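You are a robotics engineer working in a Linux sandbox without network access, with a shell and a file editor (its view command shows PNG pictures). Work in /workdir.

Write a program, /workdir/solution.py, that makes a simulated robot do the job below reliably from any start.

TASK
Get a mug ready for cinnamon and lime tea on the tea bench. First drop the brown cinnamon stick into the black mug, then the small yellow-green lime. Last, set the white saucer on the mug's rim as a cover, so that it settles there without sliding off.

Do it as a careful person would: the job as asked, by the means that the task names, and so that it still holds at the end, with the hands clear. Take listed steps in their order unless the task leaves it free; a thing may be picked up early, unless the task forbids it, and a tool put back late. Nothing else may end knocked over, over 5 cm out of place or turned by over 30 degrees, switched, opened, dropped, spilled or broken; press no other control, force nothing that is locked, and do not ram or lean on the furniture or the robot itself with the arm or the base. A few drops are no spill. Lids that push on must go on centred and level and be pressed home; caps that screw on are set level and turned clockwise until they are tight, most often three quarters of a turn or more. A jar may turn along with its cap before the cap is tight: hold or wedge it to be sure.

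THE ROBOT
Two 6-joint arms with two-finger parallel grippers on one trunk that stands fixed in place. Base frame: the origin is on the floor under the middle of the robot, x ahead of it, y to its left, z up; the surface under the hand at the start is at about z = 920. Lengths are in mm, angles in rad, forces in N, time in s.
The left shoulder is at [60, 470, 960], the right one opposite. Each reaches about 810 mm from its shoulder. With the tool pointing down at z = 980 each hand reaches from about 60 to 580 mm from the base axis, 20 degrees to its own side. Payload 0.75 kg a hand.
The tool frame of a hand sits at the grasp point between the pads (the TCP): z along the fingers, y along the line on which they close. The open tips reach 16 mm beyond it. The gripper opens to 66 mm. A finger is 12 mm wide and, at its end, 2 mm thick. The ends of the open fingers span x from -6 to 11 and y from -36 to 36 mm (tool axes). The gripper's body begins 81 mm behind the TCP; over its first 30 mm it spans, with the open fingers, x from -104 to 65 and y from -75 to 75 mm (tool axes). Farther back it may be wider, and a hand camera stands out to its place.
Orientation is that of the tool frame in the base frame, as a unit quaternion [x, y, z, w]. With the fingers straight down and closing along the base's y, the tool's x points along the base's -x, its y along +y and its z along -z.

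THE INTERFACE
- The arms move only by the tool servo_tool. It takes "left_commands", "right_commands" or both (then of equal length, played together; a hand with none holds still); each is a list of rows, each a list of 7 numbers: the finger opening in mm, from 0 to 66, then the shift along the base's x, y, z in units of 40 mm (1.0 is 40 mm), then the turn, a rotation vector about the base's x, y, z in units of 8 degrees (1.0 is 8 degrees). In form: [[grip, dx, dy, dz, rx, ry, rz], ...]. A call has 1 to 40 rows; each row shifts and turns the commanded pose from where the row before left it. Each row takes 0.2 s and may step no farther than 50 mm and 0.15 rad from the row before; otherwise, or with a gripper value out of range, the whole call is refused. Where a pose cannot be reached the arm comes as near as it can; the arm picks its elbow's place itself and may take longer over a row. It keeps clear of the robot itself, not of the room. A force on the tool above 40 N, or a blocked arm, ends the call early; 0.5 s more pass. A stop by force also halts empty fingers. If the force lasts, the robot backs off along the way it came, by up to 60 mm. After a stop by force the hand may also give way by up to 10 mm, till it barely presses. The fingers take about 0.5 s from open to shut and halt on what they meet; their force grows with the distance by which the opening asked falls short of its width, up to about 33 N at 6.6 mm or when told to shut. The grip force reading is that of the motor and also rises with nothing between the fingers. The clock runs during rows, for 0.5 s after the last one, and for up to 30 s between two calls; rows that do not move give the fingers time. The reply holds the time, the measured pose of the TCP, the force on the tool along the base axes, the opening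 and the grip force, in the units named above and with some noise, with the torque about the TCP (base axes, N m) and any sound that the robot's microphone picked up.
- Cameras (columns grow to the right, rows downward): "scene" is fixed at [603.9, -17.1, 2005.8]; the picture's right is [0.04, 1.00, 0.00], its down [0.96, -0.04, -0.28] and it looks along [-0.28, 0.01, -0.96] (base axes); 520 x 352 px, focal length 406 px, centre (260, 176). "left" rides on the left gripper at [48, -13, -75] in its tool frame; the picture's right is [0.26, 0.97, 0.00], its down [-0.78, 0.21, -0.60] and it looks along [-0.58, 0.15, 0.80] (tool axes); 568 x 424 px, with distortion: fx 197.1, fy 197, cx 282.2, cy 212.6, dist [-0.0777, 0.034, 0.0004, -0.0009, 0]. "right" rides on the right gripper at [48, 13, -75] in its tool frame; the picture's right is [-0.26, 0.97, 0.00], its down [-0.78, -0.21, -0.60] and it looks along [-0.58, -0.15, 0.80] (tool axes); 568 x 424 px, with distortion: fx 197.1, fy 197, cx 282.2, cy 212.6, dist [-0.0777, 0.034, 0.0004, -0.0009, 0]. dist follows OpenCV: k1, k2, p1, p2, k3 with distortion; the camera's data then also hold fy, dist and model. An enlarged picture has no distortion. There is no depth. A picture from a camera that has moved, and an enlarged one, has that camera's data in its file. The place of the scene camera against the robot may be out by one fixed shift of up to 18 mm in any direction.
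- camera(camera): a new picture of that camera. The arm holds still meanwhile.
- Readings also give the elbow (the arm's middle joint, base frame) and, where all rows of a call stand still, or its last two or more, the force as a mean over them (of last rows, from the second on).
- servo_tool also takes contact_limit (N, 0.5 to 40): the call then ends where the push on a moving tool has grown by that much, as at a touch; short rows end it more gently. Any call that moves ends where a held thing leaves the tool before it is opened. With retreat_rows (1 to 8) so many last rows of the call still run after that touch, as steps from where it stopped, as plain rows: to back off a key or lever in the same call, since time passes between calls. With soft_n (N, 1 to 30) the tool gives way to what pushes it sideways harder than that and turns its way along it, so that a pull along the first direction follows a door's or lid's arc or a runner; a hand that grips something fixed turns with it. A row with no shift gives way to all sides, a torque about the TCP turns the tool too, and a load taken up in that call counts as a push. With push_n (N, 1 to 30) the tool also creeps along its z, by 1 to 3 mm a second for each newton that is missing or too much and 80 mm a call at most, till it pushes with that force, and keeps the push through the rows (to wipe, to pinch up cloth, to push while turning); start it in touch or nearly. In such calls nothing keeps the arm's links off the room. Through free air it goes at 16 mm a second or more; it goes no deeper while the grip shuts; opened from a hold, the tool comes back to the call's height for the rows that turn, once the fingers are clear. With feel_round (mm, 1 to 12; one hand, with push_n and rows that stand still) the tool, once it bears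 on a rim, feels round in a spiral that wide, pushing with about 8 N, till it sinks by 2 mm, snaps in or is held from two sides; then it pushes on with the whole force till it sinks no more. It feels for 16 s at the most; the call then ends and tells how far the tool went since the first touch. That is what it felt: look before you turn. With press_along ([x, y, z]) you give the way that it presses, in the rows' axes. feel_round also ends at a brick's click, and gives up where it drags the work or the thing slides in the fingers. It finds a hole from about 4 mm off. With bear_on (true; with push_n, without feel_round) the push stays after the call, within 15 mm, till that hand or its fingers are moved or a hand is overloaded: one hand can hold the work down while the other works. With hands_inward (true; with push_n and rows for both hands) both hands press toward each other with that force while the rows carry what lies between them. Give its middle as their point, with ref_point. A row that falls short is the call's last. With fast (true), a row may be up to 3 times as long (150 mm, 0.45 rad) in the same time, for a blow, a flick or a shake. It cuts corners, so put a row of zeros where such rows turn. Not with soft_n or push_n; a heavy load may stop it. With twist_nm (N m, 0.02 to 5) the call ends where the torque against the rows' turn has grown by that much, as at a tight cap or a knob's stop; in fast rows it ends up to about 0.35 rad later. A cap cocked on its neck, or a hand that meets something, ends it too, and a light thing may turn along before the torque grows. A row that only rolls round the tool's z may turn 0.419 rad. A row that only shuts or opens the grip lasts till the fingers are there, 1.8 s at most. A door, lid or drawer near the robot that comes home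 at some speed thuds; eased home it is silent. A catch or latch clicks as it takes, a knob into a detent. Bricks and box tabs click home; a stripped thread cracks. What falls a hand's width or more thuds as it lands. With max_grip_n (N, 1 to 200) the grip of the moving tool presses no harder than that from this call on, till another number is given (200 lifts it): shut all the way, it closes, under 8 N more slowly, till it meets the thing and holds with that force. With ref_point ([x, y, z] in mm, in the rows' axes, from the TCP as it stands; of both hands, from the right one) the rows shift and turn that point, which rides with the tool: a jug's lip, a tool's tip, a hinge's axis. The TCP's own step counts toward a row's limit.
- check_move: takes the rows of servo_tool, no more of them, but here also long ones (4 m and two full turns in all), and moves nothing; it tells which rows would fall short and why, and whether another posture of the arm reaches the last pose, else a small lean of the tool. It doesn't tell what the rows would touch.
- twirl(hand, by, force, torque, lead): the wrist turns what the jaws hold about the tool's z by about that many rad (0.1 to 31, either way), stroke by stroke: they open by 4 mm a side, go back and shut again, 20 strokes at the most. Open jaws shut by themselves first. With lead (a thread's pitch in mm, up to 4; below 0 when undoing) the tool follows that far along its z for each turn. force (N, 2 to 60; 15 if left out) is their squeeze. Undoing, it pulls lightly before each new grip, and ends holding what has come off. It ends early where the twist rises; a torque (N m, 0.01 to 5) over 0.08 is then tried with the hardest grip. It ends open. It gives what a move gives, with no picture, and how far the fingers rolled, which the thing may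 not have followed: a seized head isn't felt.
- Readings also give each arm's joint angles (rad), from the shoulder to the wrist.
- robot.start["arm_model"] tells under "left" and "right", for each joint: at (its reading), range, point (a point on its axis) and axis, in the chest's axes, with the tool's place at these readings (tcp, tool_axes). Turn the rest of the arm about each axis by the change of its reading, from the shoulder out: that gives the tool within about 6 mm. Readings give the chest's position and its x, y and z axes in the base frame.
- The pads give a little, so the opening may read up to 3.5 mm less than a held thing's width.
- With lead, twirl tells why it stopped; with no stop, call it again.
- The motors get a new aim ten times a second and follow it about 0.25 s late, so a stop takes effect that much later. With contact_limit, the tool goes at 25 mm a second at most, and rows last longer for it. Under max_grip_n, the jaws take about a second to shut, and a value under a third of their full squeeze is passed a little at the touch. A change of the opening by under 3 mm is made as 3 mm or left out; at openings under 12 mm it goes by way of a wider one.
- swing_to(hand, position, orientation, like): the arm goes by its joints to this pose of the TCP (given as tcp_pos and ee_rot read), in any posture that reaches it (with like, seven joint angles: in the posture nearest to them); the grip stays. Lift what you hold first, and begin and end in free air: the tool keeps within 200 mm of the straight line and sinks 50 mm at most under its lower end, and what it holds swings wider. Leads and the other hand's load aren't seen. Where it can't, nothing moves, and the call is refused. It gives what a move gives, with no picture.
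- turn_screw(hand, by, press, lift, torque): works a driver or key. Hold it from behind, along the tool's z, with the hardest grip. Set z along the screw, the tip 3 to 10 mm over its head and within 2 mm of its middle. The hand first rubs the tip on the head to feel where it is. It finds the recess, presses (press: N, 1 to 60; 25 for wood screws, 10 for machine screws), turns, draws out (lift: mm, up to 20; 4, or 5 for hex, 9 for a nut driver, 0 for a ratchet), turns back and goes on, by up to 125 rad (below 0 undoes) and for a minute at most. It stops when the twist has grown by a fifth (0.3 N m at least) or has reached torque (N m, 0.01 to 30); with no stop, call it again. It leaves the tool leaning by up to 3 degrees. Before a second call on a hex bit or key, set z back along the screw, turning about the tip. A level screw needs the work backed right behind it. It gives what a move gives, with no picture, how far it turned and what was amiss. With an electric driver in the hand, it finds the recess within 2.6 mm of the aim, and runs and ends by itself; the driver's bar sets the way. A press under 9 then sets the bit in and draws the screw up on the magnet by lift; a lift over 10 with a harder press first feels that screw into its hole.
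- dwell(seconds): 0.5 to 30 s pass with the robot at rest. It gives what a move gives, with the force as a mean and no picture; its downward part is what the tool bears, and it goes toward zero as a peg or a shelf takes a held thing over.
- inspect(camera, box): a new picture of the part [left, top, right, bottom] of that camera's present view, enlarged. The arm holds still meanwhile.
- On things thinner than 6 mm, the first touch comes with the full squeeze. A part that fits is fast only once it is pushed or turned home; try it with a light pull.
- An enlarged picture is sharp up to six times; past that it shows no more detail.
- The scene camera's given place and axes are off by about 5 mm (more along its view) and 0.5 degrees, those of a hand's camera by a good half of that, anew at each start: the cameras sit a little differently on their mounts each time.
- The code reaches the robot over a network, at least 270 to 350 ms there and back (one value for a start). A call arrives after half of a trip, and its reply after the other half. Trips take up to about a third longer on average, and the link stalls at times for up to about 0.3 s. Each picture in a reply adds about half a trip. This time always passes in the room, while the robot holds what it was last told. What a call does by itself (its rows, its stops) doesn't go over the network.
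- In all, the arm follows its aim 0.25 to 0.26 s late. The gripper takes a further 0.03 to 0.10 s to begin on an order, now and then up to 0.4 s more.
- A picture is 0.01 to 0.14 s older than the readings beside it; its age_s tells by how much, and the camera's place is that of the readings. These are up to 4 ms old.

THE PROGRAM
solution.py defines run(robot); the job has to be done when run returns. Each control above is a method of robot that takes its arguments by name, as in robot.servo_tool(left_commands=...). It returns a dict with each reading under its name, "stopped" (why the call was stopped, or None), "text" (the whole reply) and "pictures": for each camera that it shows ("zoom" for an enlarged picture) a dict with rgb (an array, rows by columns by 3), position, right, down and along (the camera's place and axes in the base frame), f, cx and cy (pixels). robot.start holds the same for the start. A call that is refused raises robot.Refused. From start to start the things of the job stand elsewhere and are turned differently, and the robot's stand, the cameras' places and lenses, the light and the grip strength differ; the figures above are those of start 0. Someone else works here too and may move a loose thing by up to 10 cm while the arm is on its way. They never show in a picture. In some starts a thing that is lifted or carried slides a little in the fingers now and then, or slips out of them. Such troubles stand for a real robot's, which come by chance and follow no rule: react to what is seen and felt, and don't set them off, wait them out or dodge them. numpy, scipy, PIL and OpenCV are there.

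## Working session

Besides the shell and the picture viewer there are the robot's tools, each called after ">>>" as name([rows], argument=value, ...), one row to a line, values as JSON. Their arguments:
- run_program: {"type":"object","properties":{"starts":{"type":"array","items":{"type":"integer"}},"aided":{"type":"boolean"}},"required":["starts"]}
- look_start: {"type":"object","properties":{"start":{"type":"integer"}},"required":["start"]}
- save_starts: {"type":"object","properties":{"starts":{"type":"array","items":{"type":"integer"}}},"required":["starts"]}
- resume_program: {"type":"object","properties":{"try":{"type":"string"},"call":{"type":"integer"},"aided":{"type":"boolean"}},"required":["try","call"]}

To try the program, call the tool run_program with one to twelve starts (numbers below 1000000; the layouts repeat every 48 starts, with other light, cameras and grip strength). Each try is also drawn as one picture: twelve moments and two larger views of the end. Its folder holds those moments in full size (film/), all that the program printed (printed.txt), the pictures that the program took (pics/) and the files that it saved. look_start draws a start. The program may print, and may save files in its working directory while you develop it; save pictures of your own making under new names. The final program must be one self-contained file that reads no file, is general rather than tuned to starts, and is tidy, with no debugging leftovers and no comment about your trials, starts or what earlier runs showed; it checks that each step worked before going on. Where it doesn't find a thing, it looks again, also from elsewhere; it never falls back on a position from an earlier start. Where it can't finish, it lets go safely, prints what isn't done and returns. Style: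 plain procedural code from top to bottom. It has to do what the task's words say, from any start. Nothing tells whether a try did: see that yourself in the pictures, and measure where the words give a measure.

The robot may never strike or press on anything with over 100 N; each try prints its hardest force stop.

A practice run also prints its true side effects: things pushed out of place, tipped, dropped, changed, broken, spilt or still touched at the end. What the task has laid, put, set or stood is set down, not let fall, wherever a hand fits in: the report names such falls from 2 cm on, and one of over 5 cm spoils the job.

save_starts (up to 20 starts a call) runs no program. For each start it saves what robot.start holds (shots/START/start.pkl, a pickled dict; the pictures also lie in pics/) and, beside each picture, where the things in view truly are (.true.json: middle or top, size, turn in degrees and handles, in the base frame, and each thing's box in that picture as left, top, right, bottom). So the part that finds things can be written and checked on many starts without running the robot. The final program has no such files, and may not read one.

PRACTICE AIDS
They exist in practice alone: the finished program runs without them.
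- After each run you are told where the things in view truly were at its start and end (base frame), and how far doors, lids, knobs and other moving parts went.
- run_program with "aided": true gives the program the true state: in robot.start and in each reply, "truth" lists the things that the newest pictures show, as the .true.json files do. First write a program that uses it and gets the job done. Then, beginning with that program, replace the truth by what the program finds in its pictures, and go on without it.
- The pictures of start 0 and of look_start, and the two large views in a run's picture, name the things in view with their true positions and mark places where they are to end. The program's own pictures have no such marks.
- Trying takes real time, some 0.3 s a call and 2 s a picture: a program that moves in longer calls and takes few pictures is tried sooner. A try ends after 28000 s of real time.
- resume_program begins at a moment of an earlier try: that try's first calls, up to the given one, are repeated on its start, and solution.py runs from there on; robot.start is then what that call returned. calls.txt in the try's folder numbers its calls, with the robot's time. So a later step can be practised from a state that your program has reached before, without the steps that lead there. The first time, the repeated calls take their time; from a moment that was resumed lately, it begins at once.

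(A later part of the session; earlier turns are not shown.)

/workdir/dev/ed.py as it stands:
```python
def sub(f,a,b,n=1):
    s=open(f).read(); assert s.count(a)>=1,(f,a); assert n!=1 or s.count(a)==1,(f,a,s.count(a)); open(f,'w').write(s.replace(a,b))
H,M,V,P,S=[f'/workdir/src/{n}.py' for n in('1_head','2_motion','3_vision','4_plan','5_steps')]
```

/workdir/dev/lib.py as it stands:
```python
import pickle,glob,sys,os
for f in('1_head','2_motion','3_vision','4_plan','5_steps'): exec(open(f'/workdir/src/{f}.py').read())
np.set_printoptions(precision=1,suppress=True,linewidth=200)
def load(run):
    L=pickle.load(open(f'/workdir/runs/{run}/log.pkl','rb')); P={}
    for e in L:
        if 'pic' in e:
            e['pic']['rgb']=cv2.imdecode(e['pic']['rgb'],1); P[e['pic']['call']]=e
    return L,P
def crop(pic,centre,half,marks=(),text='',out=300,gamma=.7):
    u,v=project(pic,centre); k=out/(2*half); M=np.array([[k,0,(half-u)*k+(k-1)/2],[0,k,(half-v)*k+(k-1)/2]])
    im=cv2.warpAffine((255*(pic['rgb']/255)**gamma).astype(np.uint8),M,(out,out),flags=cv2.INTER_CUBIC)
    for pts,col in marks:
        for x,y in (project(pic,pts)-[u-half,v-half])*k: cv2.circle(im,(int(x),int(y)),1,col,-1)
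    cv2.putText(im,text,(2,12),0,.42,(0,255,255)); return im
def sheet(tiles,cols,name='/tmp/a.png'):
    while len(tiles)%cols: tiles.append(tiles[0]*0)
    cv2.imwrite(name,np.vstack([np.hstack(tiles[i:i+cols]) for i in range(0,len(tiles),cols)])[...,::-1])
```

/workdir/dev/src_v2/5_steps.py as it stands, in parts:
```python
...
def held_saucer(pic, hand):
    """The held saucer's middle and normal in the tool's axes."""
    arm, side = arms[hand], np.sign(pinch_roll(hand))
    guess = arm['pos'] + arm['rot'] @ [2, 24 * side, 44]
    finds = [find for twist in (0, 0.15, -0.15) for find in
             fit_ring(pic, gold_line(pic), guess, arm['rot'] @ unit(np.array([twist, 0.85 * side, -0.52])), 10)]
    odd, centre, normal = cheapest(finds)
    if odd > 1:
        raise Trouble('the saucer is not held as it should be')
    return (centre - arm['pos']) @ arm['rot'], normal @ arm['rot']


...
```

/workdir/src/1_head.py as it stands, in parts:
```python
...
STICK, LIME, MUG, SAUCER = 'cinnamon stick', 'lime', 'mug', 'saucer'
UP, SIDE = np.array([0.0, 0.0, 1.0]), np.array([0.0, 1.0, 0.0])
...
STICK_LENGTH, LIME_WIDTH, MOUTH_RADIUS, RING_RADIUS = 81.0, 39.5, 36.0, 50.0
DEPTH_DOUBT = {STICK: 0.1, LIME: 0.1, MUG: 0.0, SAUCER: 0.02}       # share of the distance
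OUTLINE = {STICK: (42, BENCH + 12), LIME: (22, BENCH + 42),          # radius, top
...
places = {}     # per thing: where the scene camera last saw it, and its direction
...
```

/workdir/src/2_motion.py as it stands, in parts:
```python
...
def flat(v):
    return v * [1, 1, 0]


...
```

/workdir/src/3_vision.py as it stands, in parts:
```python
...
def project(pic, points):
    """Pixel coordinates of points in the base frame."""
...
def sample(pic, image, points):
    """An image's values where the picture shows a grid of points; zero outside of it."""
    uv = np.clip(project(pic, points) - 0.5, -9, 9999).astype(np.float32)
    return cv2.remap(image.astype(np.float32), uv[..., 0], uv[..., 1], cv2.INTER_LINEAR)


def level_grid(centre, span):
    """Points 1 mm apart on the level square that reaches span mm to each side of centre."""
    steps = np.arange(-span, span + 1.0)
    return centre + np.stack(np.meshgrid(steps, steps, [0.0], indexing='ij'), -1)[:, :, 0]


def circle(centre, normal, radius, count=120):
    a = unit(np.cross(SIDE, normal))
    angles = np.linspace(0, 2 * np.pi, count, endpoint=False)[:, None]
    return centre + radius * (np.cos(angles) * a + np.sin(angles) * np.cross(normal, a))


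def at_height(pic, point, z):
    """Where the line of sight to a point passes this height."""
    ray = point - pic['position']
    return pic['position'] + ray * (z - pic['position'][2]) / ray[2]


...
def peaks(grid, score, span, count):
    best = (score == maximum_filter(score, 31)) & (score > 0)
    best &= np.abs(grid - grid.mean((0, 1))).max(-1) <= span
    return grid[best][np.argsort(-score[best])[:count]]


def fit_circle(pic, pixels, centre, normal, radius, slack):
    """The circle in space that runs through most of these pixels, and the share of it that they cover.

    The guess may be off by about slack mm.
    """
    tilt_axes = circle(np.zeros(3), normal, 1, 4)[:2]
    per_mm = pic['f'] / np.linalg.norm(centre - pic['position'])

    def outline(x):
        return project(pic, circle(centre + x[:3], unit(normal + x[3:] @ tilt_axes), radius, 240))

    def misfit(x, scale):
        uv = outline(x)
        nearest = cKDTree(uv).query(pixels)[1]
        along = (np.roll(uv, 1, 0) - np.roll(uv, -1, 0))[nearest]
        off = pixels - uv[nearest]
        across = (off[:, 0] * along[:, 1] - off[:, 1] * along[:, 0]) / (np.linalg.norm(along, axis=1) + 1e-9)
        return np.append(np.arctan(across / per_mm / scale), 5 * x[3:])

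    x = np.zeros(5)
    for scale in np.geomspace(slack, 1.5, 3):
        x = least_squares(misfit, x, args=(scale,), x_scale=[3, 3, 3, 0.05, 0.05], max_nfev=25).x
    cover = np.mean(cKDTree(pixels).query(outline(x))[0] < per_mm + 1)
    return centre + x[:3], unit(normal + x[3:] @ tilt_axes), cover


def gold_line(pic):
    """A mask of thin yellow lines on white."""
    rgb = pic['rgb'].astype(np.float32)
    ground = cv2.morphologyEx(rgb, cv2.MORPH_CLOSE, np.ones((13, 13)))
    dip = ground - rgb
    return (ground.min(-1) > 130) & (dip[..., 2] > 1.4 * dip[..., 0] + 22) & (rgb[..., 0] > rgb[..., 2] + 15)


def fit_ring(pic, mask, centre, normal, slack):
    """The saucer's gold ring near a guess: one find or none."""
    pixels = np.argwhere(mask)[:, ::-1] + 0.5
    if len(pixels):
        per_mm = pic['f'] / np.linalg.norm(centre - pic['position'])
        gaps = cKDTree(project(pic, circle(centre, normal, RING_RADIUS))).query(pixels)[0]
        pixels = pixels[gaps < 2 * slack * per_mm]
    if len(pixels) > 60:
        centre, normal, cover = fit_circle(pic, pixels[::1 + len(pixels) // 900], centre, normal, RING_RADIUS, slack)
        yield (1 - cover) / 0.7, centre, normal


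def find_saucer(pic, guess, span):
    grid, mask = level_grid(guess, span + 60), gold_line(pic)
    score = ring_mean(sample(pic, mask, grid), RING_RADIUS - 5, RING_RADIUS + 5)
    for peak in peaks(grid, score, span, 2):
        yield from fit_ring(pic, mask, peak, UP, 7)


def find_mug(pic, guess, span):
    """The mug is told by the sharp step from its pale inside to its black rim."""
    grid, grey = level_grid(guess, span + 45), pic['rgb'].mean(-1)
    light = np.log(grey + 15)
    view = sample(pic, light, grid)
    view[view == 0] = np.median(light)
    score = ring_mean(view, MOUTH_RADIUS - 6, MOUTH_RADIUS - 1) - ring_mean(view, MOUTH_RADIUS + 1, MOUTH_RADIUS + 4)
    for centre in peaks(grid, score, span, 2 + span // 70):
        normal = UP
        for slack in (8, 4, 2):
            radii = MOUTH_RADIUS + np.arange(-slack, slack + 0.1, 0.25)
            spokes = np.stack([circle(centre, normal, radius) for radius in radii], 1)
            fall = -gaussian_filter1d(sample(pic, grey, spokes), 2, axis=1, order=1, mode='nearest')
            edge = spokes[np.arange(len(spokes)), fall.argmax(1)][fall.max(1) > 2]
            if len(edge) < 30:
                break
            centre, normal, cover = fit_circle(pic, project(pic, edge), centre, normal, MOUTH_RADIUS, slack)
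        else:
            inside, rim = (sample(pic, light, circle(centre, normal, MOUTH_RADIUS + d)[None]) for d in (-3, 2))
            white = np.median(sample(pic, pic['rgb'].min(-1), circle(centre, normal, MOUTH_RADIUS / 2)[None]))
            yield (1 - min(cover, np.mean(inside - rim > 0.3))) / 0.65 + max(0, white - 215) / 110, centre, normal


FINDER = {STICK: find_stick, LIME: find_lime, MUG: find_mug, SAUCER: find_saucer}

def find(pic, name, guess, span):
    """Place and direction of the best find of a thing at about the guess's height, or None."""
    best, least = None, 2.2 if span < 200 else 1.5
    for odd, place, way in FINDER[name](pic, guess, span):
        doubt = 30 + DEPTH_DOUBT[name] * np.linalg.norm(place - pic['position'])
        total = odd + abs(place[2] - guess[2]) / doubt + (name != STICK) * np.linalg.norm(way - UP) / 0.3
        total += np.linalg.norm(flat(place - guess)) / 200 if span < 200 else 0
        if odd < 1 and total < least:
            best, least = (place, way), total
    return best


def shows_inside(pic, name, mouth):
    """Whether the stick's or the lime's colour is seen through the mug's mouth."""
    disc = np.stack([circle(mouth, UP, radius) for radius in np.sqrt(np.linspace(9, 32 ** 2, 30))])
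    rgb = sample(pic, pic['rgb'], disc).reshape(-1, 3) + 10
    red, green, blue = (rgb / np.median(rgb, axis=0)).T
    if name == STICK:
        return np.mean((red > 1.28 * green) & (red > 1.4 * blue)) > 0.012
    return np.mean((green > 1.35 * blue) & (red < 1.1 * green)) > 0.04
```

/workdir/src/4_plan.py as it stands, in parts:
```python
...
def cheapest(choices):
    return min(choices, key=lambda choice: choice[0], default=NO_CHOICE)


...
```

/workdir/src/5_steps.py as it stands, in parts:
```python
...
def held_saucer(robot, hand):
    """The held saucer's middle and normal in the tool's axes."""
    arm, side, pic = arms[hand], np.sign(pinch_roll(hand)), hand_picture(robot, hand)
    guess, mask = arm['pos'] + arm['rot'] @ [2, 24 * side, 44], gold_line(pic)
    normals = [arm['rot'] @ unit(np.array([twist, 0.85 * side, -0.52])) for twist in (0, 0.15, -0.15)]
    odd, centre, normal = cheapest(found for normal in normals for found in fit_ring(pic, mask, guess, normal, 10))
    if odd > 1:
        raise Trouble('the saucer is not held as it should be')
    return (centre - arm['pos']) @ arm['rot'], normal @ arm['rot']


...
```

```bash
cd /workdir; cat > /tmp/t.py <<'E'
exec(open('/workdir/dev/lib.py').read())
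tiles=[]
for run in ['014_start5','014_start9','014_start11','014_start18','014_start4']:
    L,P=load(run); cnt={}
    for e in L:
        if e['kind']=='find' and e['found'] is None and e['span']!=260 and e['call'] in P and P[e['call']]['kind']!='pic':
            if e['name']==SAUCER and e['span']==30: continue
            if e['name'] in (STICK,LIME): continue
            key=(e['name'],e['span']); cnt[key]=cnt.get(key,0)+1
            if cnt[key]>2: continue
            pic=P[e['call']]['pic']; t=e['true']
            print(run,e['call'],e['name'],e['span'],'guess-true',e['guess']-t,'true',t)
            c=sorted(FINDER[e['name']](pic,e['guess'],e['span']),key=lambda f:np.linalg.norm(flat(f[1]-t)))[:2]
            for f in c: print('    %.2f'%f[0],f[1]-t,100*f[2])
            g=t if e['span']==500 else e['guess']
            r=36 if e['name']==MUG else 50
            tiles.append(crop(pic,g,100*pic['f']/np.linalg.norm(g-pic['position']),[(circle(g,UP,r,30),(255,0,0))]+[(circle(f[1],f[2],r,30),(0,255,0)) for f in c[:1]],text=f"{run[4:]} {e['call']} {e['name']} {e['span']}",out=300,gamma=1))
sheet(tiles,4)
E
python /tmp/t.py
```

```text
014_start5 85 mug 500 guess-true [-185.8 -110.     0. ] true [ 685.8  110.  1018. ]
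    0.08 [ -6.1 -19.8  31.4] [-16.   -5.1  98.6]
    1.17 [-39.5 -16.3 225.4] [-8.2 29.8 95.1]
014_start5 133 mug 500 guess-true [-185.8 -110.     0. ] true [ 685.8  110.  1018. ]
    0.08 [ -6.1 -20.1  32. ] [-16.1  -4.8  98.6]
    1.15 [-39.5 -17.8 228.5] [-7.7 29.6 95.2]
014_start5 167 mug 30 guess-true [-163.4  168.6    0. ] true [ 685.8  110.  1018. ]
014_start5 306 mug 30 guess-true [-221.2   14.8    0. ] true [ 685.8  110.  1018. ]
    1.09 [-199.3    0.   -39.1] [-26.6  -1.6  96.4]
014_start9 126 mug 500 guess-true [-103.4   25.7    0. ] true [ 603.4  -25.7 1018. ]
    0.29 [ 4.4  6.6 47.5] [29.1  4.5 95.6]
    1.09 [ 53.9  72.3 221.2] [11.2 37.1 92.2]
014_start9 158 mug 30 guess-true [-67.7 199.8   0. ] true [ 603.4  -25.7 1018. ]
014_start9 165 mug 500 guess-true [-103.4   25.7    0. ] true [ 603.4  -25.7 1018. ]
    0.26 [ 4.5  6.5 48.4] [28.5  6.  95.7]
    0.58 [188.7 179.8 264.1] [53.  18.4 82.8]
014_start9 185 mug 30 guess-true [2.5 4.2 0. ] true [ 603.4  -25.7 1018. ]
    0.23 [ 4.1  7.  44.3] [30.1  1.1 95.4]
014_start11 133 mug 500 guess-true [-129.9  -61.5    0. ] true [ 629.9   61.5 1018. ]
    0.12 [-9.9  6.  25.8] [-17.4 -12.9  97.6]
    1.06 [-25.6  46.  218. ] [-13.9  29.1  94.7]
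014_start11 168 mug 30 guess-true [-132.8  195.4    0. ] true [ 629.9   61.5 1018. ]
014_start11 175 mug 500 guess-true [-129.9  -61.5    0. ] true [ 629.9   61.5 1018. ]
    0.15 [-9.9  5.  29.1] [-18.2  -9.5  97.9]
    1.16 [-63.8 -56.   74.4] [31.9  3.3 94.7]
014_start11 194 mug 30 guess-true [-20.2 -21.3   0. ] true [ 629.9   61.5 1018. ]
    0.90 [-18.1 -65.  121.8] [-12.1  21.3  96.9]
014_start18 86 mug 500 guess-true [-112.3  -62.5    0. ] true [ 612.3   62.5 1018. ]
    0.17 [-27.2 -22.2  31.1] [  0.5 -36.2  93.2]
    0.93 [-73.3  37.5 229.7] [-3.1 37.7 92.6]
014_start18 123 mug 30 guess-true [-333.9 -175.8    0. ] true [ 612.3   62.5 1018. ]
    1.23 [-338.1 -163.7   95.7] [-52.8  -2.7  84.9]
014_start18 130 mug 500 guess-true [-112.3  -62.5    0. ] true [ 612.3   62.5 1018. ]
    0.13 [-27.3 -21.5  29.8] [-28.9  -5.3  95.6]
    0.01 [ 139.7 -147.7 -107.5] [ 4.3 -0.4 99.9]
014_start18 201 saucer 20 guess-true [-22.8 -14.8   4.6] true [ 626.   76. 1045.]
    1.03 [-22.8 -14.8   4.6] [ 1.8  3.1 99.9]
    1.03 [-22.8 -14.8   4.6] [ 1.8  3.1 99.9]
014_start18 246 saucer 20 guess-true [-22.7 -13.9   0. ] true [575.   2. 934.]
    1.01 [-23.4 -15.    5.8] [  2.4  -0.2 100. ]
    1.01 [-23.4 -15.    5.8] [  2.4  -0.2 100. ]
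014_start4 96 saucer 20 guess-true [ -0.6 -23.7   0. ] true [611. 159. 934.]
    1.22 [ -1.  -24.    2.7] [-1.4  4.  99.9]
    1.22 [ -1.  -24.    2.7] [-1.4  4.  99.9]
014_start4 111 saucer 20 guess-true [ -0.6 -23.7   0. ] true [611. 159. 934.]
    1.24 [ -0.7 -23.7   0.8] [-0.   3.2 99.9]
    1.24 [ -0.7 -23.7   0.8] [-0.   3.2 99.9]
```

View /tmp/a.png

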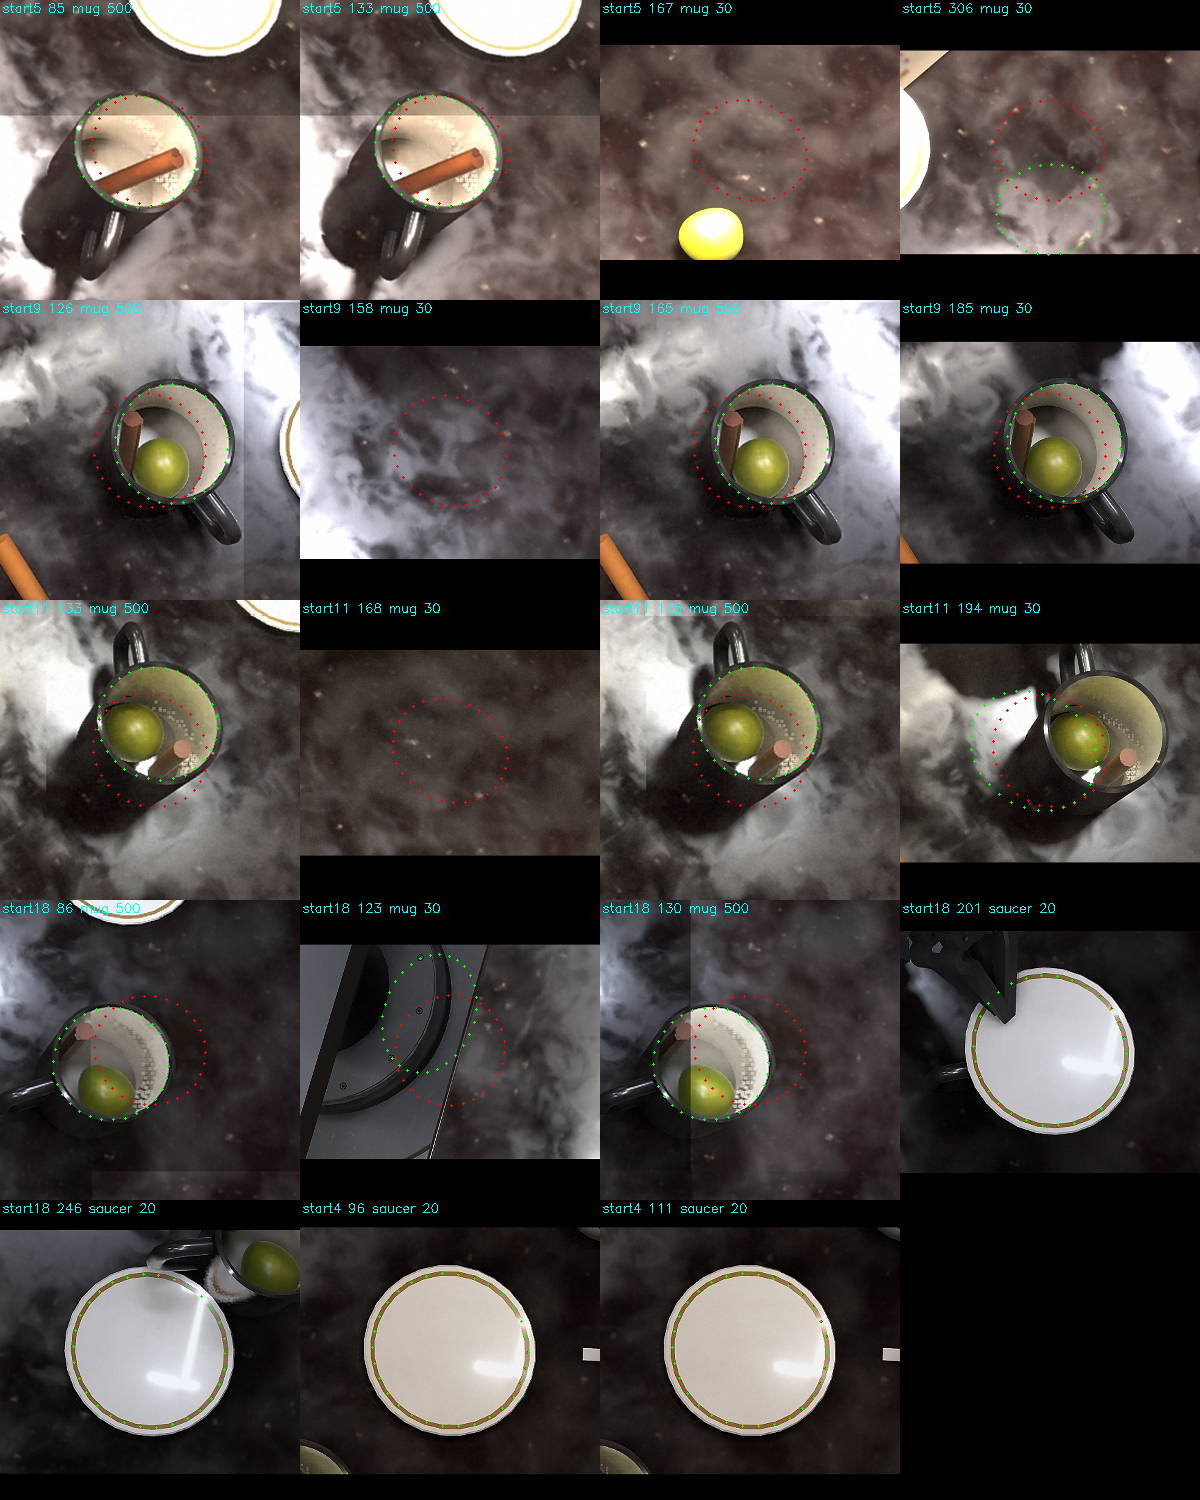

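```bash
cd /workdir; grep -v "^ find.* 500" runs/014_start4/verbose.txt | grep -B6 -A12 STOP | cut -c1-170 | head -24; echo; python - <<'E'
import re
for s in (10,9):
    V=open(f'/workdir/runs/014_start{s}/verbose.txt').read().split('\n')
    for i,l in enumerate(V):
        if l.startswith('grip') and 'left' in l and i>3 and all('drive' in x for x in V[i-2:i]):
            print(s); print('\n'.join(x[:170] for x in V[i-6:i+1]))
E
```

```text
     drive 69 l err [-2 -7 -1  5  3 -4] lag [-1  3  0  5  8 -4] off [-1.2  0.7  4.2] at [ 399   44 1110] ~120 F7
 find 70 mug 60 [ 2.1 -2.2 13.7] way [-6.  -1.2 99.8]
  look mug shift [ 1.4 18.8 13.7] vs true [ 2.1 -2.2 13.7]
     drive 71 l err [ 2 -2 -1 -3  2  7] lag [ 0  1 -2 -3 11  7] off [0.3 0.8 1.4] at [ 420   45 1099] ~129 F7
 find 72 mug 30 [ 1.9 -2.2 11.5] way [-13.3   2.   99.1]
  look mug shift [-0.3  0.1 -2.2] vs true [ 1.9 -2.2 11.5]
STOP 73 servo_tool stopped in row 6 (left hand): the held thing left the tool; the commanded pose is now the measured one F2
grip 75 left 66 -> 65.7
     drive 76 l err [ -1 -16 -11   5  -4  -2] lag [ -1  24 -13   5   2  -2] off [-0.7  0.6 14.8] at [ 454   54 1134] ~89 F20
grip 79 right 66 -> 66.0
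inside 81 lime True
 find 88 saucer 30 None
 find 96 saucer 20 None
grip 98 left 66 -> 65.7
grip 101 right 66 -> 66.0
 find 103 saucer 30 None
 find 111 saucer 20 None
grip 113 left 66 -> 65.7
grip 116 right 66 -> 66.0

10
 find 137 saucer 20 [-0.3 -3.5  3.6] way [ -0.1  -1.1 100. ]
grip 138 right 26 -> 25.7
     drive 139 r err [ -1  -9  20   2 -18 -11] lag [ -5  -7  38   2  -6 -11] off [-0.3 -0.8 -0.7] at [ 465  -24 1114] ~50 F26
     drive 140 r err [  2  15  -1   5  12 -12] lag [ -3   8  -9   5   6 -12] off [ -1.8   0.6 -10.3] at [464 -22 998] ~100 F8
     drive 141 r err [  2   3  10  10   3 -11] lag [ -1  50   0  10   9 -11] off [-3.2 -0.1 -6.6] at [ 462  -23 1001] ~100 F17
     drive 142 r err [  0  -1 -27  -2  -2   2] lag [-1 50 11 -2  7  2] off [ 4.1  4.  12.5] at [ 470  -19 1020] ~100 F7
grip 144 left 26 -> 26.1
9
     drive 68 r err [  4  -4   9   0 -12   2] lag [ 0 42  1  0  8  2] off [-1.9  1.3 -0. ] at [ 406   -3 1021] ~88 F22
   settle 68 [-1.9  1.3 -0. ] pitch 55
 find 69 lime 60 [4.  2.7 2.5] way [  0.   0. 100.]
  look lime shift [  2.3 -15.2   2.5] vs true [4.  2.7 2.5]
     drive 70 r err [ -2 -16   9   2  -3  -2] lag [ 2  0 10  2  5 -2] off [-0.6 -2.   5.9] at [422  -3 997] ~89 F7
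     drive 71 r err [-4  5 15  0 -3 -3] lag [-1  6 11  0  2 -3] off [ 0.1 -3.4 -9. ] at [423  -4 982] ~89 F16
grip 73 left 66 -> 66.0
```

```bash
cd /workdir; python - <<'E'
exec(open('/workdir/dev/ed.py').read())
sub(V,'''def fit_circle(pic, pixels, centre, normal, radius, slack):
    """The circle in space that runs through most of these pixels, and the share of it that they cover.

    The guess may be off by about slack mm.
    """
    tilt_axes = circle(np.zeros(3), normal, 1, 4)[:2]
    per_mm = pic['f'] / np.linalg.norm(centre - pic['position'])
''','''def pixels_per_mm(pic, point):
    return pic['f'] / np.linalg.norm(point - pic['position'])


def fit_circle(pic, pixels, centre, normal, radius, slack, stiffness):
    """The circle in space that runs through most of these pixels, and the share of it that they cover.

    The guess may be off by about slack mm; stiffness holds the circle to the guess's normal.
    """
    tilt_axes = circle(np.zeros(3), normal, 1, 4)[:2]
    per_mm = pixels_per_mm(pic, centre)
''')
sub(V,"5 * x[3:])","stiffness * x[3:])")
sub(V,'''def gold_line(pic):
    """A mask of thin yellow lines on white."""
    rgb = pic['rgb'].astype(np.float32)
    ground = cv2.morphologyEx(rgb, cv2.MORPH_CLOSE, np.ones((13, 13)))
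''','''def gold_line(pic, near):
    """A mask of thin yellow lines on white, as thin as the saucer's ring would be near that point."""
    rgb, size = pic['rgb'].astype(np.float32), 2 * max(6, int(3.5 * pixels_per_mm(pic, near))) + 1
    ground = cv2.morphologyEx(rgb, cv2.MORPH_CLOSE, np.ones((size, size)))
''')
sub(V,'''        per_mm = pic['f'] / np.linalg.norm(centre - pic['position'])
        gaps = cKDTree(project(pic, circle(centre, normal, RING_RADIUS))).query(pixels)[0]
        pixels = pixels[gaps < 2 * slack * per_mm]
    if len(pixels) > 60:
        centre, normal, cover = fit_circle(pic, pixels[::1 + len(pixels) // 900], centre, normal, RING_RADIUS, slack)
''','''        gaps = cKDTree(project(pic, circle(centre, normal, RING_RADIUS))).query(pixels)[0]
        pixels = pixels[gaps < 2 * slack * pixels_per_mm(pic, centre)]
    if len(pixels) > 60:
        centre, normal, cover = fit_circle(pic, pixels[::1 + len(pixels) // 900], centre, normal, RING_RADIUS, slack, 5)
''')
sub(V,"level_grid(guess, span + 60), gold_line(pic)","level_grid(guess, span + 60), gold_line(pic, guess)")
sub(S,"    guess, mask = arm['pos'] + arm['rot'] @ [2, 24 * side, 44], gold_line(pic)\n","    guess = arm['pos'] + arm['rot'] @ [2, 24 * side, 44]\n    mask = gold_line(pic, guess)\n")
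sub(V,"fit_circle(pic, project(pic, edge), centre, normal, MOUTH_RADIUS, slack)","fit_circle(pic, project(pic, edge), centre, UP, MOUTH_RADIUS, slack, 25)")
E
cat > dev/t_all.py <<'E'
# t_all.py runs-glob name kinds : candidates vs truth over all recorded pictures
exec(open('/workdir/dev/lib.py').read())
from multiprocessing import Pool
name={'mug':MUG,'saucer':SAUCER,'lime':LIME,'stick':STICK}[sys.argv[2]]
def one(run):
    run=os.path.basename(run); L,P=load(run); out=[]; cnt={}
    for e in L:
        if e['kind']=='find' and e['name']==name and e['call'] in P:
            k=P[e['call']]['kind']; pic=P[e['call']]['pic']; t=e['true']
            if name==MUG and e['span']==20: continue
            key=(k,e['span'],tuple((np.nan_to_num(np.concatenate(list(P[e['call']]['truth'].values())))/15).round()),tuple((pic['position']/20).round())); cnt[key]=cnt.get(key,0)+1
            if cnt[key]>1: continue
            c=list(FINDER[name](pic,e['guess'],e['span']))
            out.append(dict(run=run,call=e['call'],kind=k,span=e['span'],guess=e['guess'],true=t,c=c,pic={k:v for k,v in pic.items() if k!='rgb'},truth=P[e['call']]['truth']))
    return out
R=sum(Pool(2).map(one,[r for g in sys.argv[1].split(',') for r in sorted(glob.glob('/workdir/runs/'+g))]),[])
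pickle.dump(R,open(f'/tmp/c_{sys.argv[2]}.pkl','wb')); print(len(R))
E
cat > dev/t_rank.py <<'E'
# t_rank.py name : rank cached candidates with the present find()
exec(open('/workdir/dev/lib.py').read())
name={'mug':MUG,'saucer':SAUCER,'lime':LIME,'stick':STICK}[sys.argv[1]]
R=pickle.load(open(f'/tmp/c_{sys.argv[1]}.pkl','rb')); G={}
for r in R:
    pic,t=r['pic'],r['true']; places.clear(); places.update({k:(v,UP) for k,v in r['truth'].items() if k==SAUCER and v[2]<950})
    near=lambda f: np.linalg.norm(flat(at_height(pic,f[1],t[2])-t))<42 and abs(f[1][2]-t[2])<(150 if r['kind']!='pic' else 45)
    sc=[(misfit_of(pic,name,r['guess'],r['span'],*f),f) for f in r['c']]
    good=min([x for x in sc if near(x[1])],key=lambda x:x[0],default=None); bad=min([x for x in sc if not near(x[1])],key=lambda x:x[0],default=None)
    G.setdefault((r['kind'],'wide' if r['span']>200 else 'near'),[]).append((r,good,bad))
for k,v in G.items():
    g=[x[1] for x in v if x[1]]; e=np.array([x[1][1][1]-x[0]['true'] for x in v if x[1]])
    print(k,len(v),'with true cand',len(g))
    if g: print('   true total pct50/90/100',np.percentile([min(x[0],9) for x in g],[50,90,100]).round(2).tolist(),'odd',np.percentile([x[1][0] for x in g],[50,90,100]).round(2).tolist(),'dz',np.percentile(e[:,2],[0,10,50,90,100]))
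    d=lambda r,x: '%s/%d %.2f odd %.2f %s'%(r['run'][1:].replace('_start','s'),r['call'],x[0],x[1][0],(x[1][1]-r['true']).round())
    print('   worst true:',' | '.join(d(r,a) for r,a,b in sorted([x for x in v if x[1]],key=lambda x:-x[1][0])[:3]))
    print('   best false:',' | '.join(d(r,b) for r,a,b in sorted([x for x in v if x[2]],key=lambda x:x[2][0])[:4]))
    print('   no true cand though near guess:',[(r['run'][1:],r['call']) for r,a,b in v if not a and np.abs(flat(r['guess']-r['true'])).max()<r['span'] and abs(r['guess'][2]-r['true'][2])<40][:12])
E
python - <<'E'
exec(open('/workdir/dev/ed.py').read())
s=open(V).read(); a=s.index("def find(pic, name, guess, span):"); b=s.index("def shows_inside")
s=s[:a]+'''def misfit_of(pic, name, guess, span, odd, place, way):
    """How unlikely a find is, by its looks, its height, its tilt and its distance from the guess."""
    total = odd + abs(place[2] - guess[2]) / (28 + DEPTH_DOUBT[name] * np.linalg.norm(place - pic['position']))
    if name != STICK:
        total += np.linalg.norm(way - UP) / 0.3
    if span < 200:      # a find where one is expected needs less proof
        total += np.linalg.norm(flat(place - guess)) / 200 - 0.6
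    return total if odd < 1 else np.inf


def find(pic, name, guess, span):
    """Place and direction of the best find of a thing at about the guess's height, or None."""
    total, place, way = cheapest((misfit_of(pic, name, guess, span, *found), *found[1:])
                                 for found in FINDER[name](pic, guess, span))
    return (place, way) if total < 1.5 else None


'''+s[b:]
open(V,'w').write(s)
sub(H,"MUG: 0.0, SAUCER: 0.02}","MUG: 0.03, SAUCER: 0.02}")
E
time python dev/t_all.py '010_*,011_*,014_*' mug; python dev/t_rank.py mug; python dev/t_all.py '010_*,011_*,014_*' saucer; python dev/t_rank.py saucer
```

```text
203
('mosaic', 'wide') 77 with true cand 77
   true total pct50/90/100 [0.3, 0.97, 1.14] odd [0.18, 0.33, 0.49] dz [-5.7 -2.4  1.5 31.  37.4]
   worst true: 14s18/157 1.14 odd 0.42 [-28. -21.  31.] | 11s5/89 1.04 odd 0.13 [ -7. -21.  35.] | 14s11/227 1.02 odd 0.18 [-10.   3.  34.]
   best false: 14s5/133 0.91 odd 0.83 [-575. -580.   -2.] | 14s5/174 0.92 odd 0.84 [-571. -579.    5.] | 11s8/117 0.95 odd 0.13 [ 169. -225.   49.] | 11s8/69 0.95 odd 0.13 [ 169. -225.   49.]
   no true cand though near guess: []
('pic', 'near') 56 with true cand 54
   true total pct50/90/100 [-0.02, 0.44, 0.68] odd [0.16, 0.45, 0.57] dz [-17.1  -2.9   4.8  13.4  19.5]
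   worst true: 11s30/56 0.68 odd 0.57 [ 6. 17.  7.] | 11s8/63 0.67 odd 0.45 [-2. 13. 17.] | 14s8/36 0.67 odd 0.36 [-3. 13. 18.]
   best false: 14s5/120 -0.02 odd 0.27 [-142.  174.   -1.] | 14s5/122 0.03 odd 0.08 [-126.  175.  -11.] | 14s9/36 0.58 odd 0.53 [-10.  68.   7.] | 10s3/68 0.68 odd 0.01 [-52.  63.  19.]
   no true cand though near guess: []
('zoom', 'near') 21 with true cand 13
   true total pct50/90/100 [-0.13, 0.42, 2.19] odd [0.33, 0.56, 0.92] dz [-4.7 -3.   1.9 33.  89.1]
   worst true: 14s11/194 2.19 odd 0.92 [-19. -55.  89.] | 14s18/192 0.42 odd 0.25 [-28. -22.  31.] | 14s18/284 0.41 odd 0.20 [-29. -23.  34.]
   best false: 14s11/220 inf odd 1.04 [-26. -43.  41.] | 14s11/272 inf odd 1.04 [-26. -43.  43.] | 14s2/121 inf odd 1.15 [ 52.  21. -19.] | 14s5/306 inf odd 1.13 [-205.   10.  -59.]
   no true cand though near guess: [('14_start11', 220), ('14_start11', 272)]
('pic', 'wide') 49 with true cand 13
   true total pct50/90/100 [0.87, 1.57, 9.0] odd [0.17, 0.96, 1.0] dz [-28.3 -21.  -19.2   8.5   9.9]
   worst true: 14s5/211 inf odd 1.00 [ 22.   7. -28.] | 14s5/188 1.60 odd 0.99 [ 15.   1. -21.] | 14s5/327 1.46 odd 0.85 [ -0.   6. -19.]
   best false: 14s18/221 0.37 odd 0.03 [  91. -287.   -5.] | 14s18/143 0.37 odd 0.04 [ 106. -271.   -5.] | 14s11/143 0.60 odd 0.19 [-141.  197.    9.] | 14s5/282 0.80 odd 0.25 [-230.   25.   13.]
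   no true cand though near guess: []
192
('mosaic', 'wide') 65 with true cand 65
   true total pct50/90/100 [0.22, 0.28, 0.56] odd [0.06, 0.23, 0.32] dz [-3.4 -0.6  3.8  7.9  9.8]
   worst true: 14s18/157 0.56 odd 0.32 [-23. -15.   4.] | 14s5/272 0.38 odd 0.22 [-4. -9.  7.] | 10s0/45 0.30 odd 0.08 [ 6. 20.  8.]
   best false: 
   no true cand though near guess: []
('zoom', 'near') 78 with true cand 62
   true total pct50/90/100 [-0.35, 0.34, 9.0] odd [0.15, 0.78, 1.23] dz [-1.2 -0.6  1.8  5.6  7.4]
   worst true: 14s4/96 inf odd 1.23 [ -1. -24.   2.] | 14s18/201 0.52 odd 0.98 [-23. -15.   6.] | 14s18/165 0.51 odd 0.92 [-23. -16.   7.]
   best false: 14s5/132 inf odd 1.43 [   3. -507. 1027.]
   no true cand though near guess: []
('pic', 'near') 49 with true cand 48
   true total pct50/90/100 [-0.15, 0.23, 0.63] odd [0.23, 0.44, 0.65] dz [-19.2  -9.2  -2.1   3.7   5.6]
   worst true: 10s0/106 0.63 odd 0.35 [  4.  11. -19.] | 14s18/103 0.50 odd 0.65 [ -1. -10.  -2.] | 14s18/171 0.45 odd 0.62 [-1. -9. -2.]
   best false: 
   no true cand though near guess: []
real	2m17.920s
user	4m2.610s
sys	0m4.647s
```

```bash
cd /workdir; cat > /tmp/t.py <<'E'
exec(open('/workdir/dev/lib.py').read())
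R=pickle.load(open('/tmp/c_mug.pkl','rb')); seen=set(); tiles=[]
for r in R:
    s=r['run'].split('start')[1]
    if r['kind']!='mosaic' or s in seen: continue
    seen.add(s); L,P=load(r['run']); pic=P[r['call']]['pic']; t=r['true']
    sc=sorted([(misfit_of(pic,MUG,r['guess'],500,*f),f) for f in r['c']],key=lambda x:x[0])[:2]
    for tot,f in sc:
        tiles.append(crop(pic,f[1],62*pixels_per_mm(pic,f[1]),[(circle(f[1],f[2],36,12),(0,255,0))],text='%s %.2f o%.2f z%.0f'%(s,tot,f[0],f[1][2]-1018),out=160,gamma=.8))
sheet(tiles,8)
E
python /tmp/t.py
```

```text
(no output)
```

View /tmp/a.png

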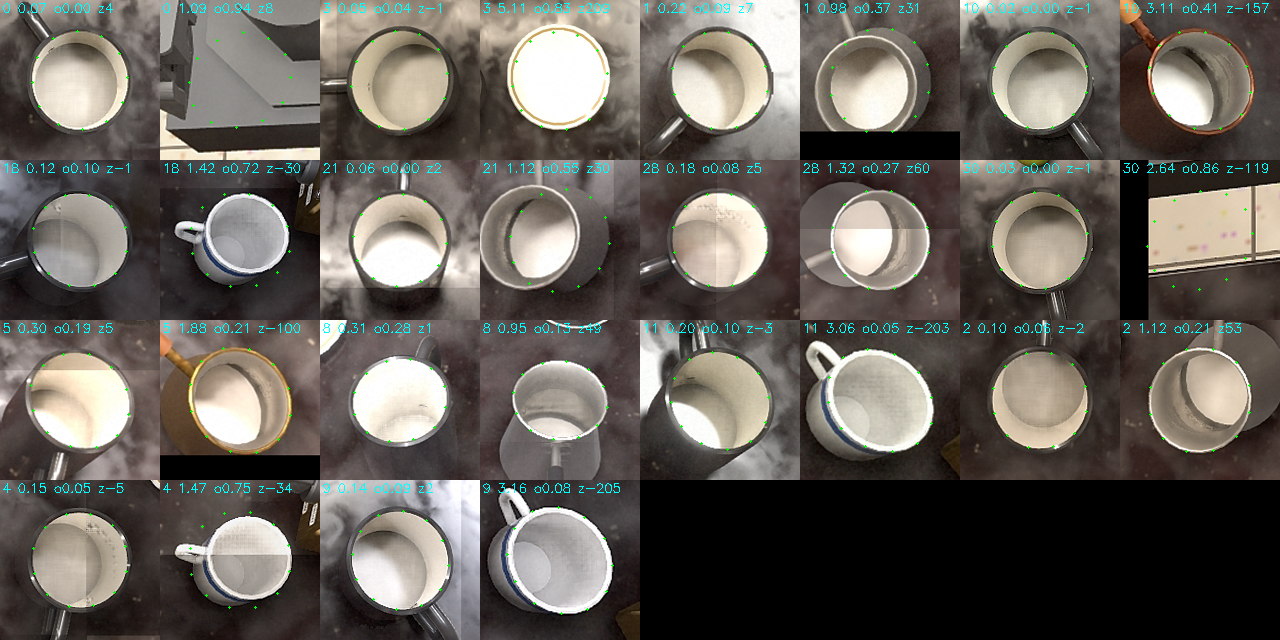

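```bash
cd /workdir; cat > /tmp/t.py <<'E'
exec(open('/workdir/dev/lib.py').read())
tiles=[]
for run,c in (('014_start4',96),('014_start18',201),('014_start18',103),('011_start5',105)):
    L,P=load(run); pic=P[c]['pic']; t=P[c]['truth'][SAUCER]
    m=gold_line(pic,t); half=85*pixels_per_mm(pic,t)
    tiles+=[crop(pic,t,half,out=280,gamma=1),crop(dict(pic,rgb=np.repeat(m[...,None]*255,3,2).astype(np.uint8)),t,half,out=280)]
    f=sorted(find_saucer(pic,t,40),key=lambda f:f[0])
    if f:
        f=f[0]
        print(run,c,pixels_per_mm(pic,t),[np.median(sample(pic,pic['rgb'],circle(f[1],f[2],r)[None])[0],0).tolist() for r in (44,50,53.5)])
sheet(tiles,4)
E
python /tmp/t.py
```

```text
014_start4 96 2.130289798547505 [[204.23486328125, 193.4111328125, 183.87548828125], [136.19287109375, 102.76953125, 51.265625], [204.62109375, 193.900390625, 184.1787109375]]
014_start18 201 2.1604073957348677 [[193.966796875, 193.5302734375, 197.9375], [129.583984375, 103.515625, 55.9814453125], [194.82861328125, 194.224609375, 198.740234375]]
014_start18 103 0.8708963204579466 [[238.421875, 236.75732421875, 235.6845703125], [229.826171875, 216.27587890625, 183.77392578125], [234.822265625, 228.21875, 214.76953125]]
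011_start5 105 0.7399360270495333 [[237.9638671875, 245.1435546875, 244.55029296875], [236.59765625, 243.1484375, 227.583984375], [237.640625, 243.3798828125, 237.267578125]]
```

View /tmp/a.png

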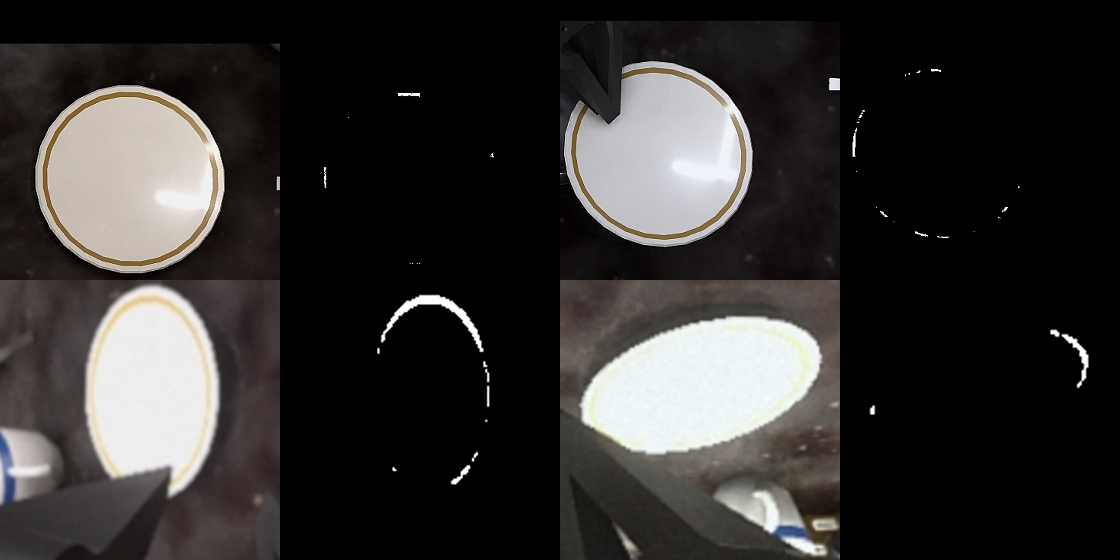

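```bash
cd /workdir; python - <<'E'
exec(open('/workdir/dev/ed.py').read())
sub(V,'''    dip = ground - rgb
    return (ground.min(-1) > 130) & (dip[..., 2] > 1.4 * dip[..., 0] + 22) & (rgb[..., 0] > rgb[..., 2] + 15)''','''    dip = 1 - rgb / np.maximum(ground, 1)
    return (ground.min(-1) > 120) & (dip[..., 2] > 1.3 * dip[..., 0] + 0.055) & (rgb[..., 0] > rgb[..., 2] + 6)''')
sub(V,"for scale in np.geomspace(slack, 1.5, 3):","for scale in np.geomspace(slack, finest, 3):")
sub(V,"radius, slack, stiffness):","radius, slack, finest, stiffness):")
sub(V,"The guess may be off by about slack mm; stiffness holds the circle to the guess's normal.","The guess may be off by about slack mm and the pixels by finest mm; stiffness holds the circle to its normal.")
sub(V,"RING_RADIUS, slack, 5)","RING_RADIUS, slack, 1.5, 5)")
sub(V,"MOUTH_RADIUS, slack, 25)","MOUTH_RADIUS, slack, 0.7, 35)")
sub(V,"for centre in peaks(grid, score, span, 2 + span // 70):","for centre in [guess, *peaks(grid, score, span, 2 + span // 70)]:")
E
python dev/t_all.py '010_*,011_*,014_*' saucer; python dev/t_rank.py saucer; python dev/t_all.py '010_*,011_*,014_*' mug; python dev/t_rank.py mug
```

```text
192
('mosaic', 'wide') 65 with true cand 65
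   true total pct50/90/100 [0.18, 0.28, 0.33] odd [0.03, 0.21, 0.21] dz [-1.6 -0.5  4.   7.8 10.7]
   worst true: 14s18/157 0.33 odd 0.20 [-23. -15.   4.] | 14s5/272 0.31 odd 0.17 [-4. -8.  6.] | 11s8/69 0.30 odd 0.21 [9. 7. 4.]
   best false: 14s5/272 3.52 odd 0.94 [-222.   35.   68.] | 14s21/3 5.35 odd 0.88 [190. 209. -86.] | 11s21/3 5.35 odd 0.87 [190. 209. -86.] | 11s1/44 inf odd 1.28 [-27. -42. 258.]
   no true cand though near guess: []
('zoom', 'near') 78 with true cand 62
   true total pct50/90/100 [-0.37, -0.22, -0.09] odd [0.12, 0.17, 0.23] dz [-2.6 -0.7  1.7  5.2  7.1]
   worst true: 10s0/121 -0.09 odd 0.07 [ 6. 20.  5.] | 11s30/174 -0.15 odd 0.14 [-15.  17.   5.] | 14s18/306 -0.16 odd 0.10 [-23. -14.   2.]
   best false: 11s10/91 inf odd 1.27 [   9. -265. -613.] | 11s30/109 inf odd 1.21 [ -19. -180. -341.] | 11s30/135 inf odd 1.32 [-22. -57. 545.] | 11s8/161 inf odd 1.38 [-332. -208.  489.]
   no true cand though near guess: []
('pic', 'near') 49 with true cand 48
   true total pct50/90/100 [-0.17, 0.03, 0.39] odd [0.18, 0.24, 0.35] dz [-18.9  -9.2  -1.8   3.9   5.5]
   worst true: 10s0/106 0.39 odd 0.11 [  3.  11. -19.] | 10s3/94 0.15 odd 0.15 [ 1.  7. -9.] | 14s18/171 0.10 odd 0.28 [-2. -8. -1.]
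   best false: 10s3/94 inf odd 1.42 [-123.   -7.  125.] | 14s11/149 inf odd 1.42 [-202.   63.  138.]
   no true cand though near guess: []
203
('mosaic', 'wide') 77 with true cand 77
   true total pct50/90/100 [0.31, 0.53, 1.14] odd [0.19, 0.35, 0.49] dz [-5.9 -2.5  1.1  6.4 42.6]
   worst true: 14s11/227 1.14 odd 0.21 [-10.   3.  36.] | 14s11/279 1.13 odd 0.19 [-10.   2.  37.] | 14s11/175 1.12 odd 0.19 [-10.   2.  38.]
   best false: 11s8/117 0.95 odd 0.13 [ 169. -225.   49.] | 11s8/69 0.95 odd 0.13 [ 169. -225.   49.] | 11s8/3 0.95 odd 0.13 [ 169. -225.   49.] | 14s8/3 0.95 odd 0.13 [ 169. -225.   49.]
   no true cand though near guess: []
('pic', 'near') 56 with true cand 54
   true total pct50/90/100 [-0.02, 0.44, 0.97] odd [0.17, 0.45, 0.58] dz [-18.4  -2.4   4.9  15.7  23. ]
   worst true: 11s30/56 0.97 odd 0.50 [ 1. 12. 23.] | 11s30/38 0.90 odd 0.55 [ 2. 12. 22.] | 11s8/63 0.67 odd 0.45 [-2. 13. 17.]
   best false: 14s5/120 -0.01 odd 0.27 [-142.  174.   -1.] | 14s5/122 0.03 odd 0.08 [-126.  175.  -11.] | 14s9/36 0.59 odd 0.53 [-10.  68.   7.] | 10s3/68 0.70 odd 0.01 [-52.  63.  19.]
   no true cand though near guess: []
('zoom', 'near') 21 with true cand 15
   true total pct50/90/100 [-0.1, 6.23, 9.0] odd [0.35, 1.01, 1.09] dz [-4.9 -2.7  0.3 78.9 85.8]
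   worst true: 14s11/194 inf odd 1.03 [-20. -48.  69.] | 14s11/272 inf odd 1.09 [-20. -51.  86.] | 14s11/220 2.06 odd 0.97 [-20. -52.  85.]
   best false: 14s11/194 inf odd 1.05 [-26. -43.  44.] | 14s11/220 inf odd 1.03 [-26. -43.  42.] | 14s11/272 inf odd 1.04 [-26. -43.  42.] | 14s2/121 inf odd 1.21 [ 52.  21. -18.]
   no true cand though near guess: []
('pic', 'wide') 49 with true cand 13
   true total pct50/90/100 [0.86, 1.57, 1.91] odd [0.18, 0.96, 0.99] dz [-33.6 -21.  -18.4   8.3  10.3]
   worst true: 14s5/211 1.91 odd 0.97 [ 27.  12. -34.] | 14s5/188 1.61 odd 0.99 [ 15.   1. -21.] | 14s5/353 1.42 odd 0.80 [ -0.   5. -18.]
   best false: 14s18/143 0.37 odd 0.04 [ 105. -271.   -4.] | 14s18/221 0.37 odd 0.03 [  91. -287.   -5.] | 14s11/143 0.61 odd 0.19 [-141.  197.    9.] | 14s5/282 0.81 odd 0.25 [-230.   25.   13.]
   no true cand though near guess: []
```

```bash
cd /workdir; python - <<'E'
exec(open('/workdir/dev/ed.py').read())
sub(V,"for centre in [guess, *peaks(grid, score, span, 2 + span // 70)]:","for centre in [guess, *peaks(grid, score, span, 4 + span // 70)]:")
sub(V,"maximum_filter(score, 31)","maximum_filter(score, 25)")
E
for n in stick lime; do python dev/t_all.py '010_*,011_*,014_*' $n; python dev/t_rank.py $n; done;  python dev/t_all.py '014_start11' mug; python dev/t_rank.py mug | grep -A3 zoom
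```

```text
114
('mosaic', 'wide') 28 with true cand 24
   true total pct50/90/100 [0.12, 0.51, 9.0] odd [0.08, 0.35, 2.66] dz [-126.3  -13.5   -0.2   21.8   52.5]
   worst true: 14s9/48 inf odd 2.66 [ -11.   62. -126.] | 14s5/42 0.84 odd 0.46 [  8. -19.  52.] | 11s5/48 0.62 odd 0.39 [  4. -12.  32.]
   best false: 10s0/3 0.98 odd 0.33 [367. 523.  88.] | 10s0/45 0.99 odd 0.34 [173. 319.  50.] | 11s8/3 1.38 odd 0.91 [ 469. -334.   76.] | 14s8/3 1.38 odd 0.91 [ 469. -334.   76.]
   no true cand though near guess: [('10_start0', 45), ('11_start1', 44), ('11_start18', 46), ('11_start28', 44)]
('pic', 'near') 48 with true cand 47
   true total pct50/90/100 [-0.04, 0.37, 0.63] odd [0.22, 0.69, 0.78] dz [-3.5  3.3 12.1 23.5 33.3]
   worst true: 11s8/17 0.63 odd 0.67 [-7. 22. 18.] | 14s11/60 0.51 odd 0.68 [-13.   3.  16.] | 14s11/15 0.50 odd 0.32 [-10.   7.  32.]
   best false: 11s18/174 inf odd 3.21 [ 188.  674. -176.] | 14s4/16 inf odd 3.16 [-69. -24.   9.]
   no true cand though near guess: []
('pic', 'wide') 38 with true cand 0
   worst true: 
   best false: 11s18/59 1.55 odd 0.95 [ 90. -49. -82.] | 11s1/58 inf odd 5.56 [  19. -123.   27.] | 11s1/60 inf odd 2.93 [ -18.  556. -219.] | 11s1/63 inf odd 3.77 [  -9. -432.  -41.]
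   no true cand though near guess: [('11_start1', 58), ('11_start1', 60), ('11_start1', 67), ('11_start1', 93), ('11_start1', 124), ('11_start1', 126), ('11_start1', 157), ('11_start1', 199), ('11_start18', 59), ('11_start18', 61), ('11_start18', 68), ('11_start18', 93)]
78
('mosaic', 'wide') 48 with true cand 48
   true total pct50/90/100 [0.14, 0.24, 0.67] odd [0.07, 0.18, 0.2] dz [-80.4 -12.3   8.5  11.4  14.9]
   worst true: 14s4/81 0.67 odd 0.15 [ 15. -17. -80.] | 11s30/71 0.27 odd 0.19 [-17.  20.  11.] | 14s9/48 0.26 odd 0.18 [ 4. 16. 10.]
   best false: 14s21/46 1.59 odd 0.56 [336. 197. 130.] | 11s21/3 1.70 odd 0.58 [334. 194. 140.] | 14s21/3 1.70 odd 0.58 [334. 194. 140.] | 14s4/81 1.74 odd 0.25 [  43.   -6. -251.]
   no true cand though near guess: []
('pic', 'near') 30 with true cand 30
   true total pct50/90/100 [-0.33, -0.25, -0.12] odd [0.13, 0.26, 0.28] dz [-10.   -4.1   3.7   5.8   7.7]
   worst true: 14s18/58 -0.12 odd 0.28 [ 7. -2.  2.] | 11s30/85 -0.17 odd 0.26 [-3.  4.  3.] | 10s3/52 -0.19 odd 0.13 [ 1. 16.  7.]
   best false: 
   no true cand though near guess: []
29
('zoom', 'near') 4 with true cand 3
   true total pct50/90/100 [9.0, 9.0, 9.0] odd [1.03, 1.08, 1.09] dz [69.3 72.5 85.4 85.7 85.8]
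   worst true: 14s11/194 inf odd 1.03 [-20. -48.  69.] | 14s11/272 inf odd 1.09 [-20. -51.  86.] | 14s11/220 2.06 odd 0.97 [-20. -52.  85.]
   best false: 14s11/194 inf odd 1.05 [-26. -43.  44.] | 14s11/220 inf odd 1.03 [-26. -43.  42.] | 14s11/272 inf odd 1.04 [-26. -43.  42.]
```

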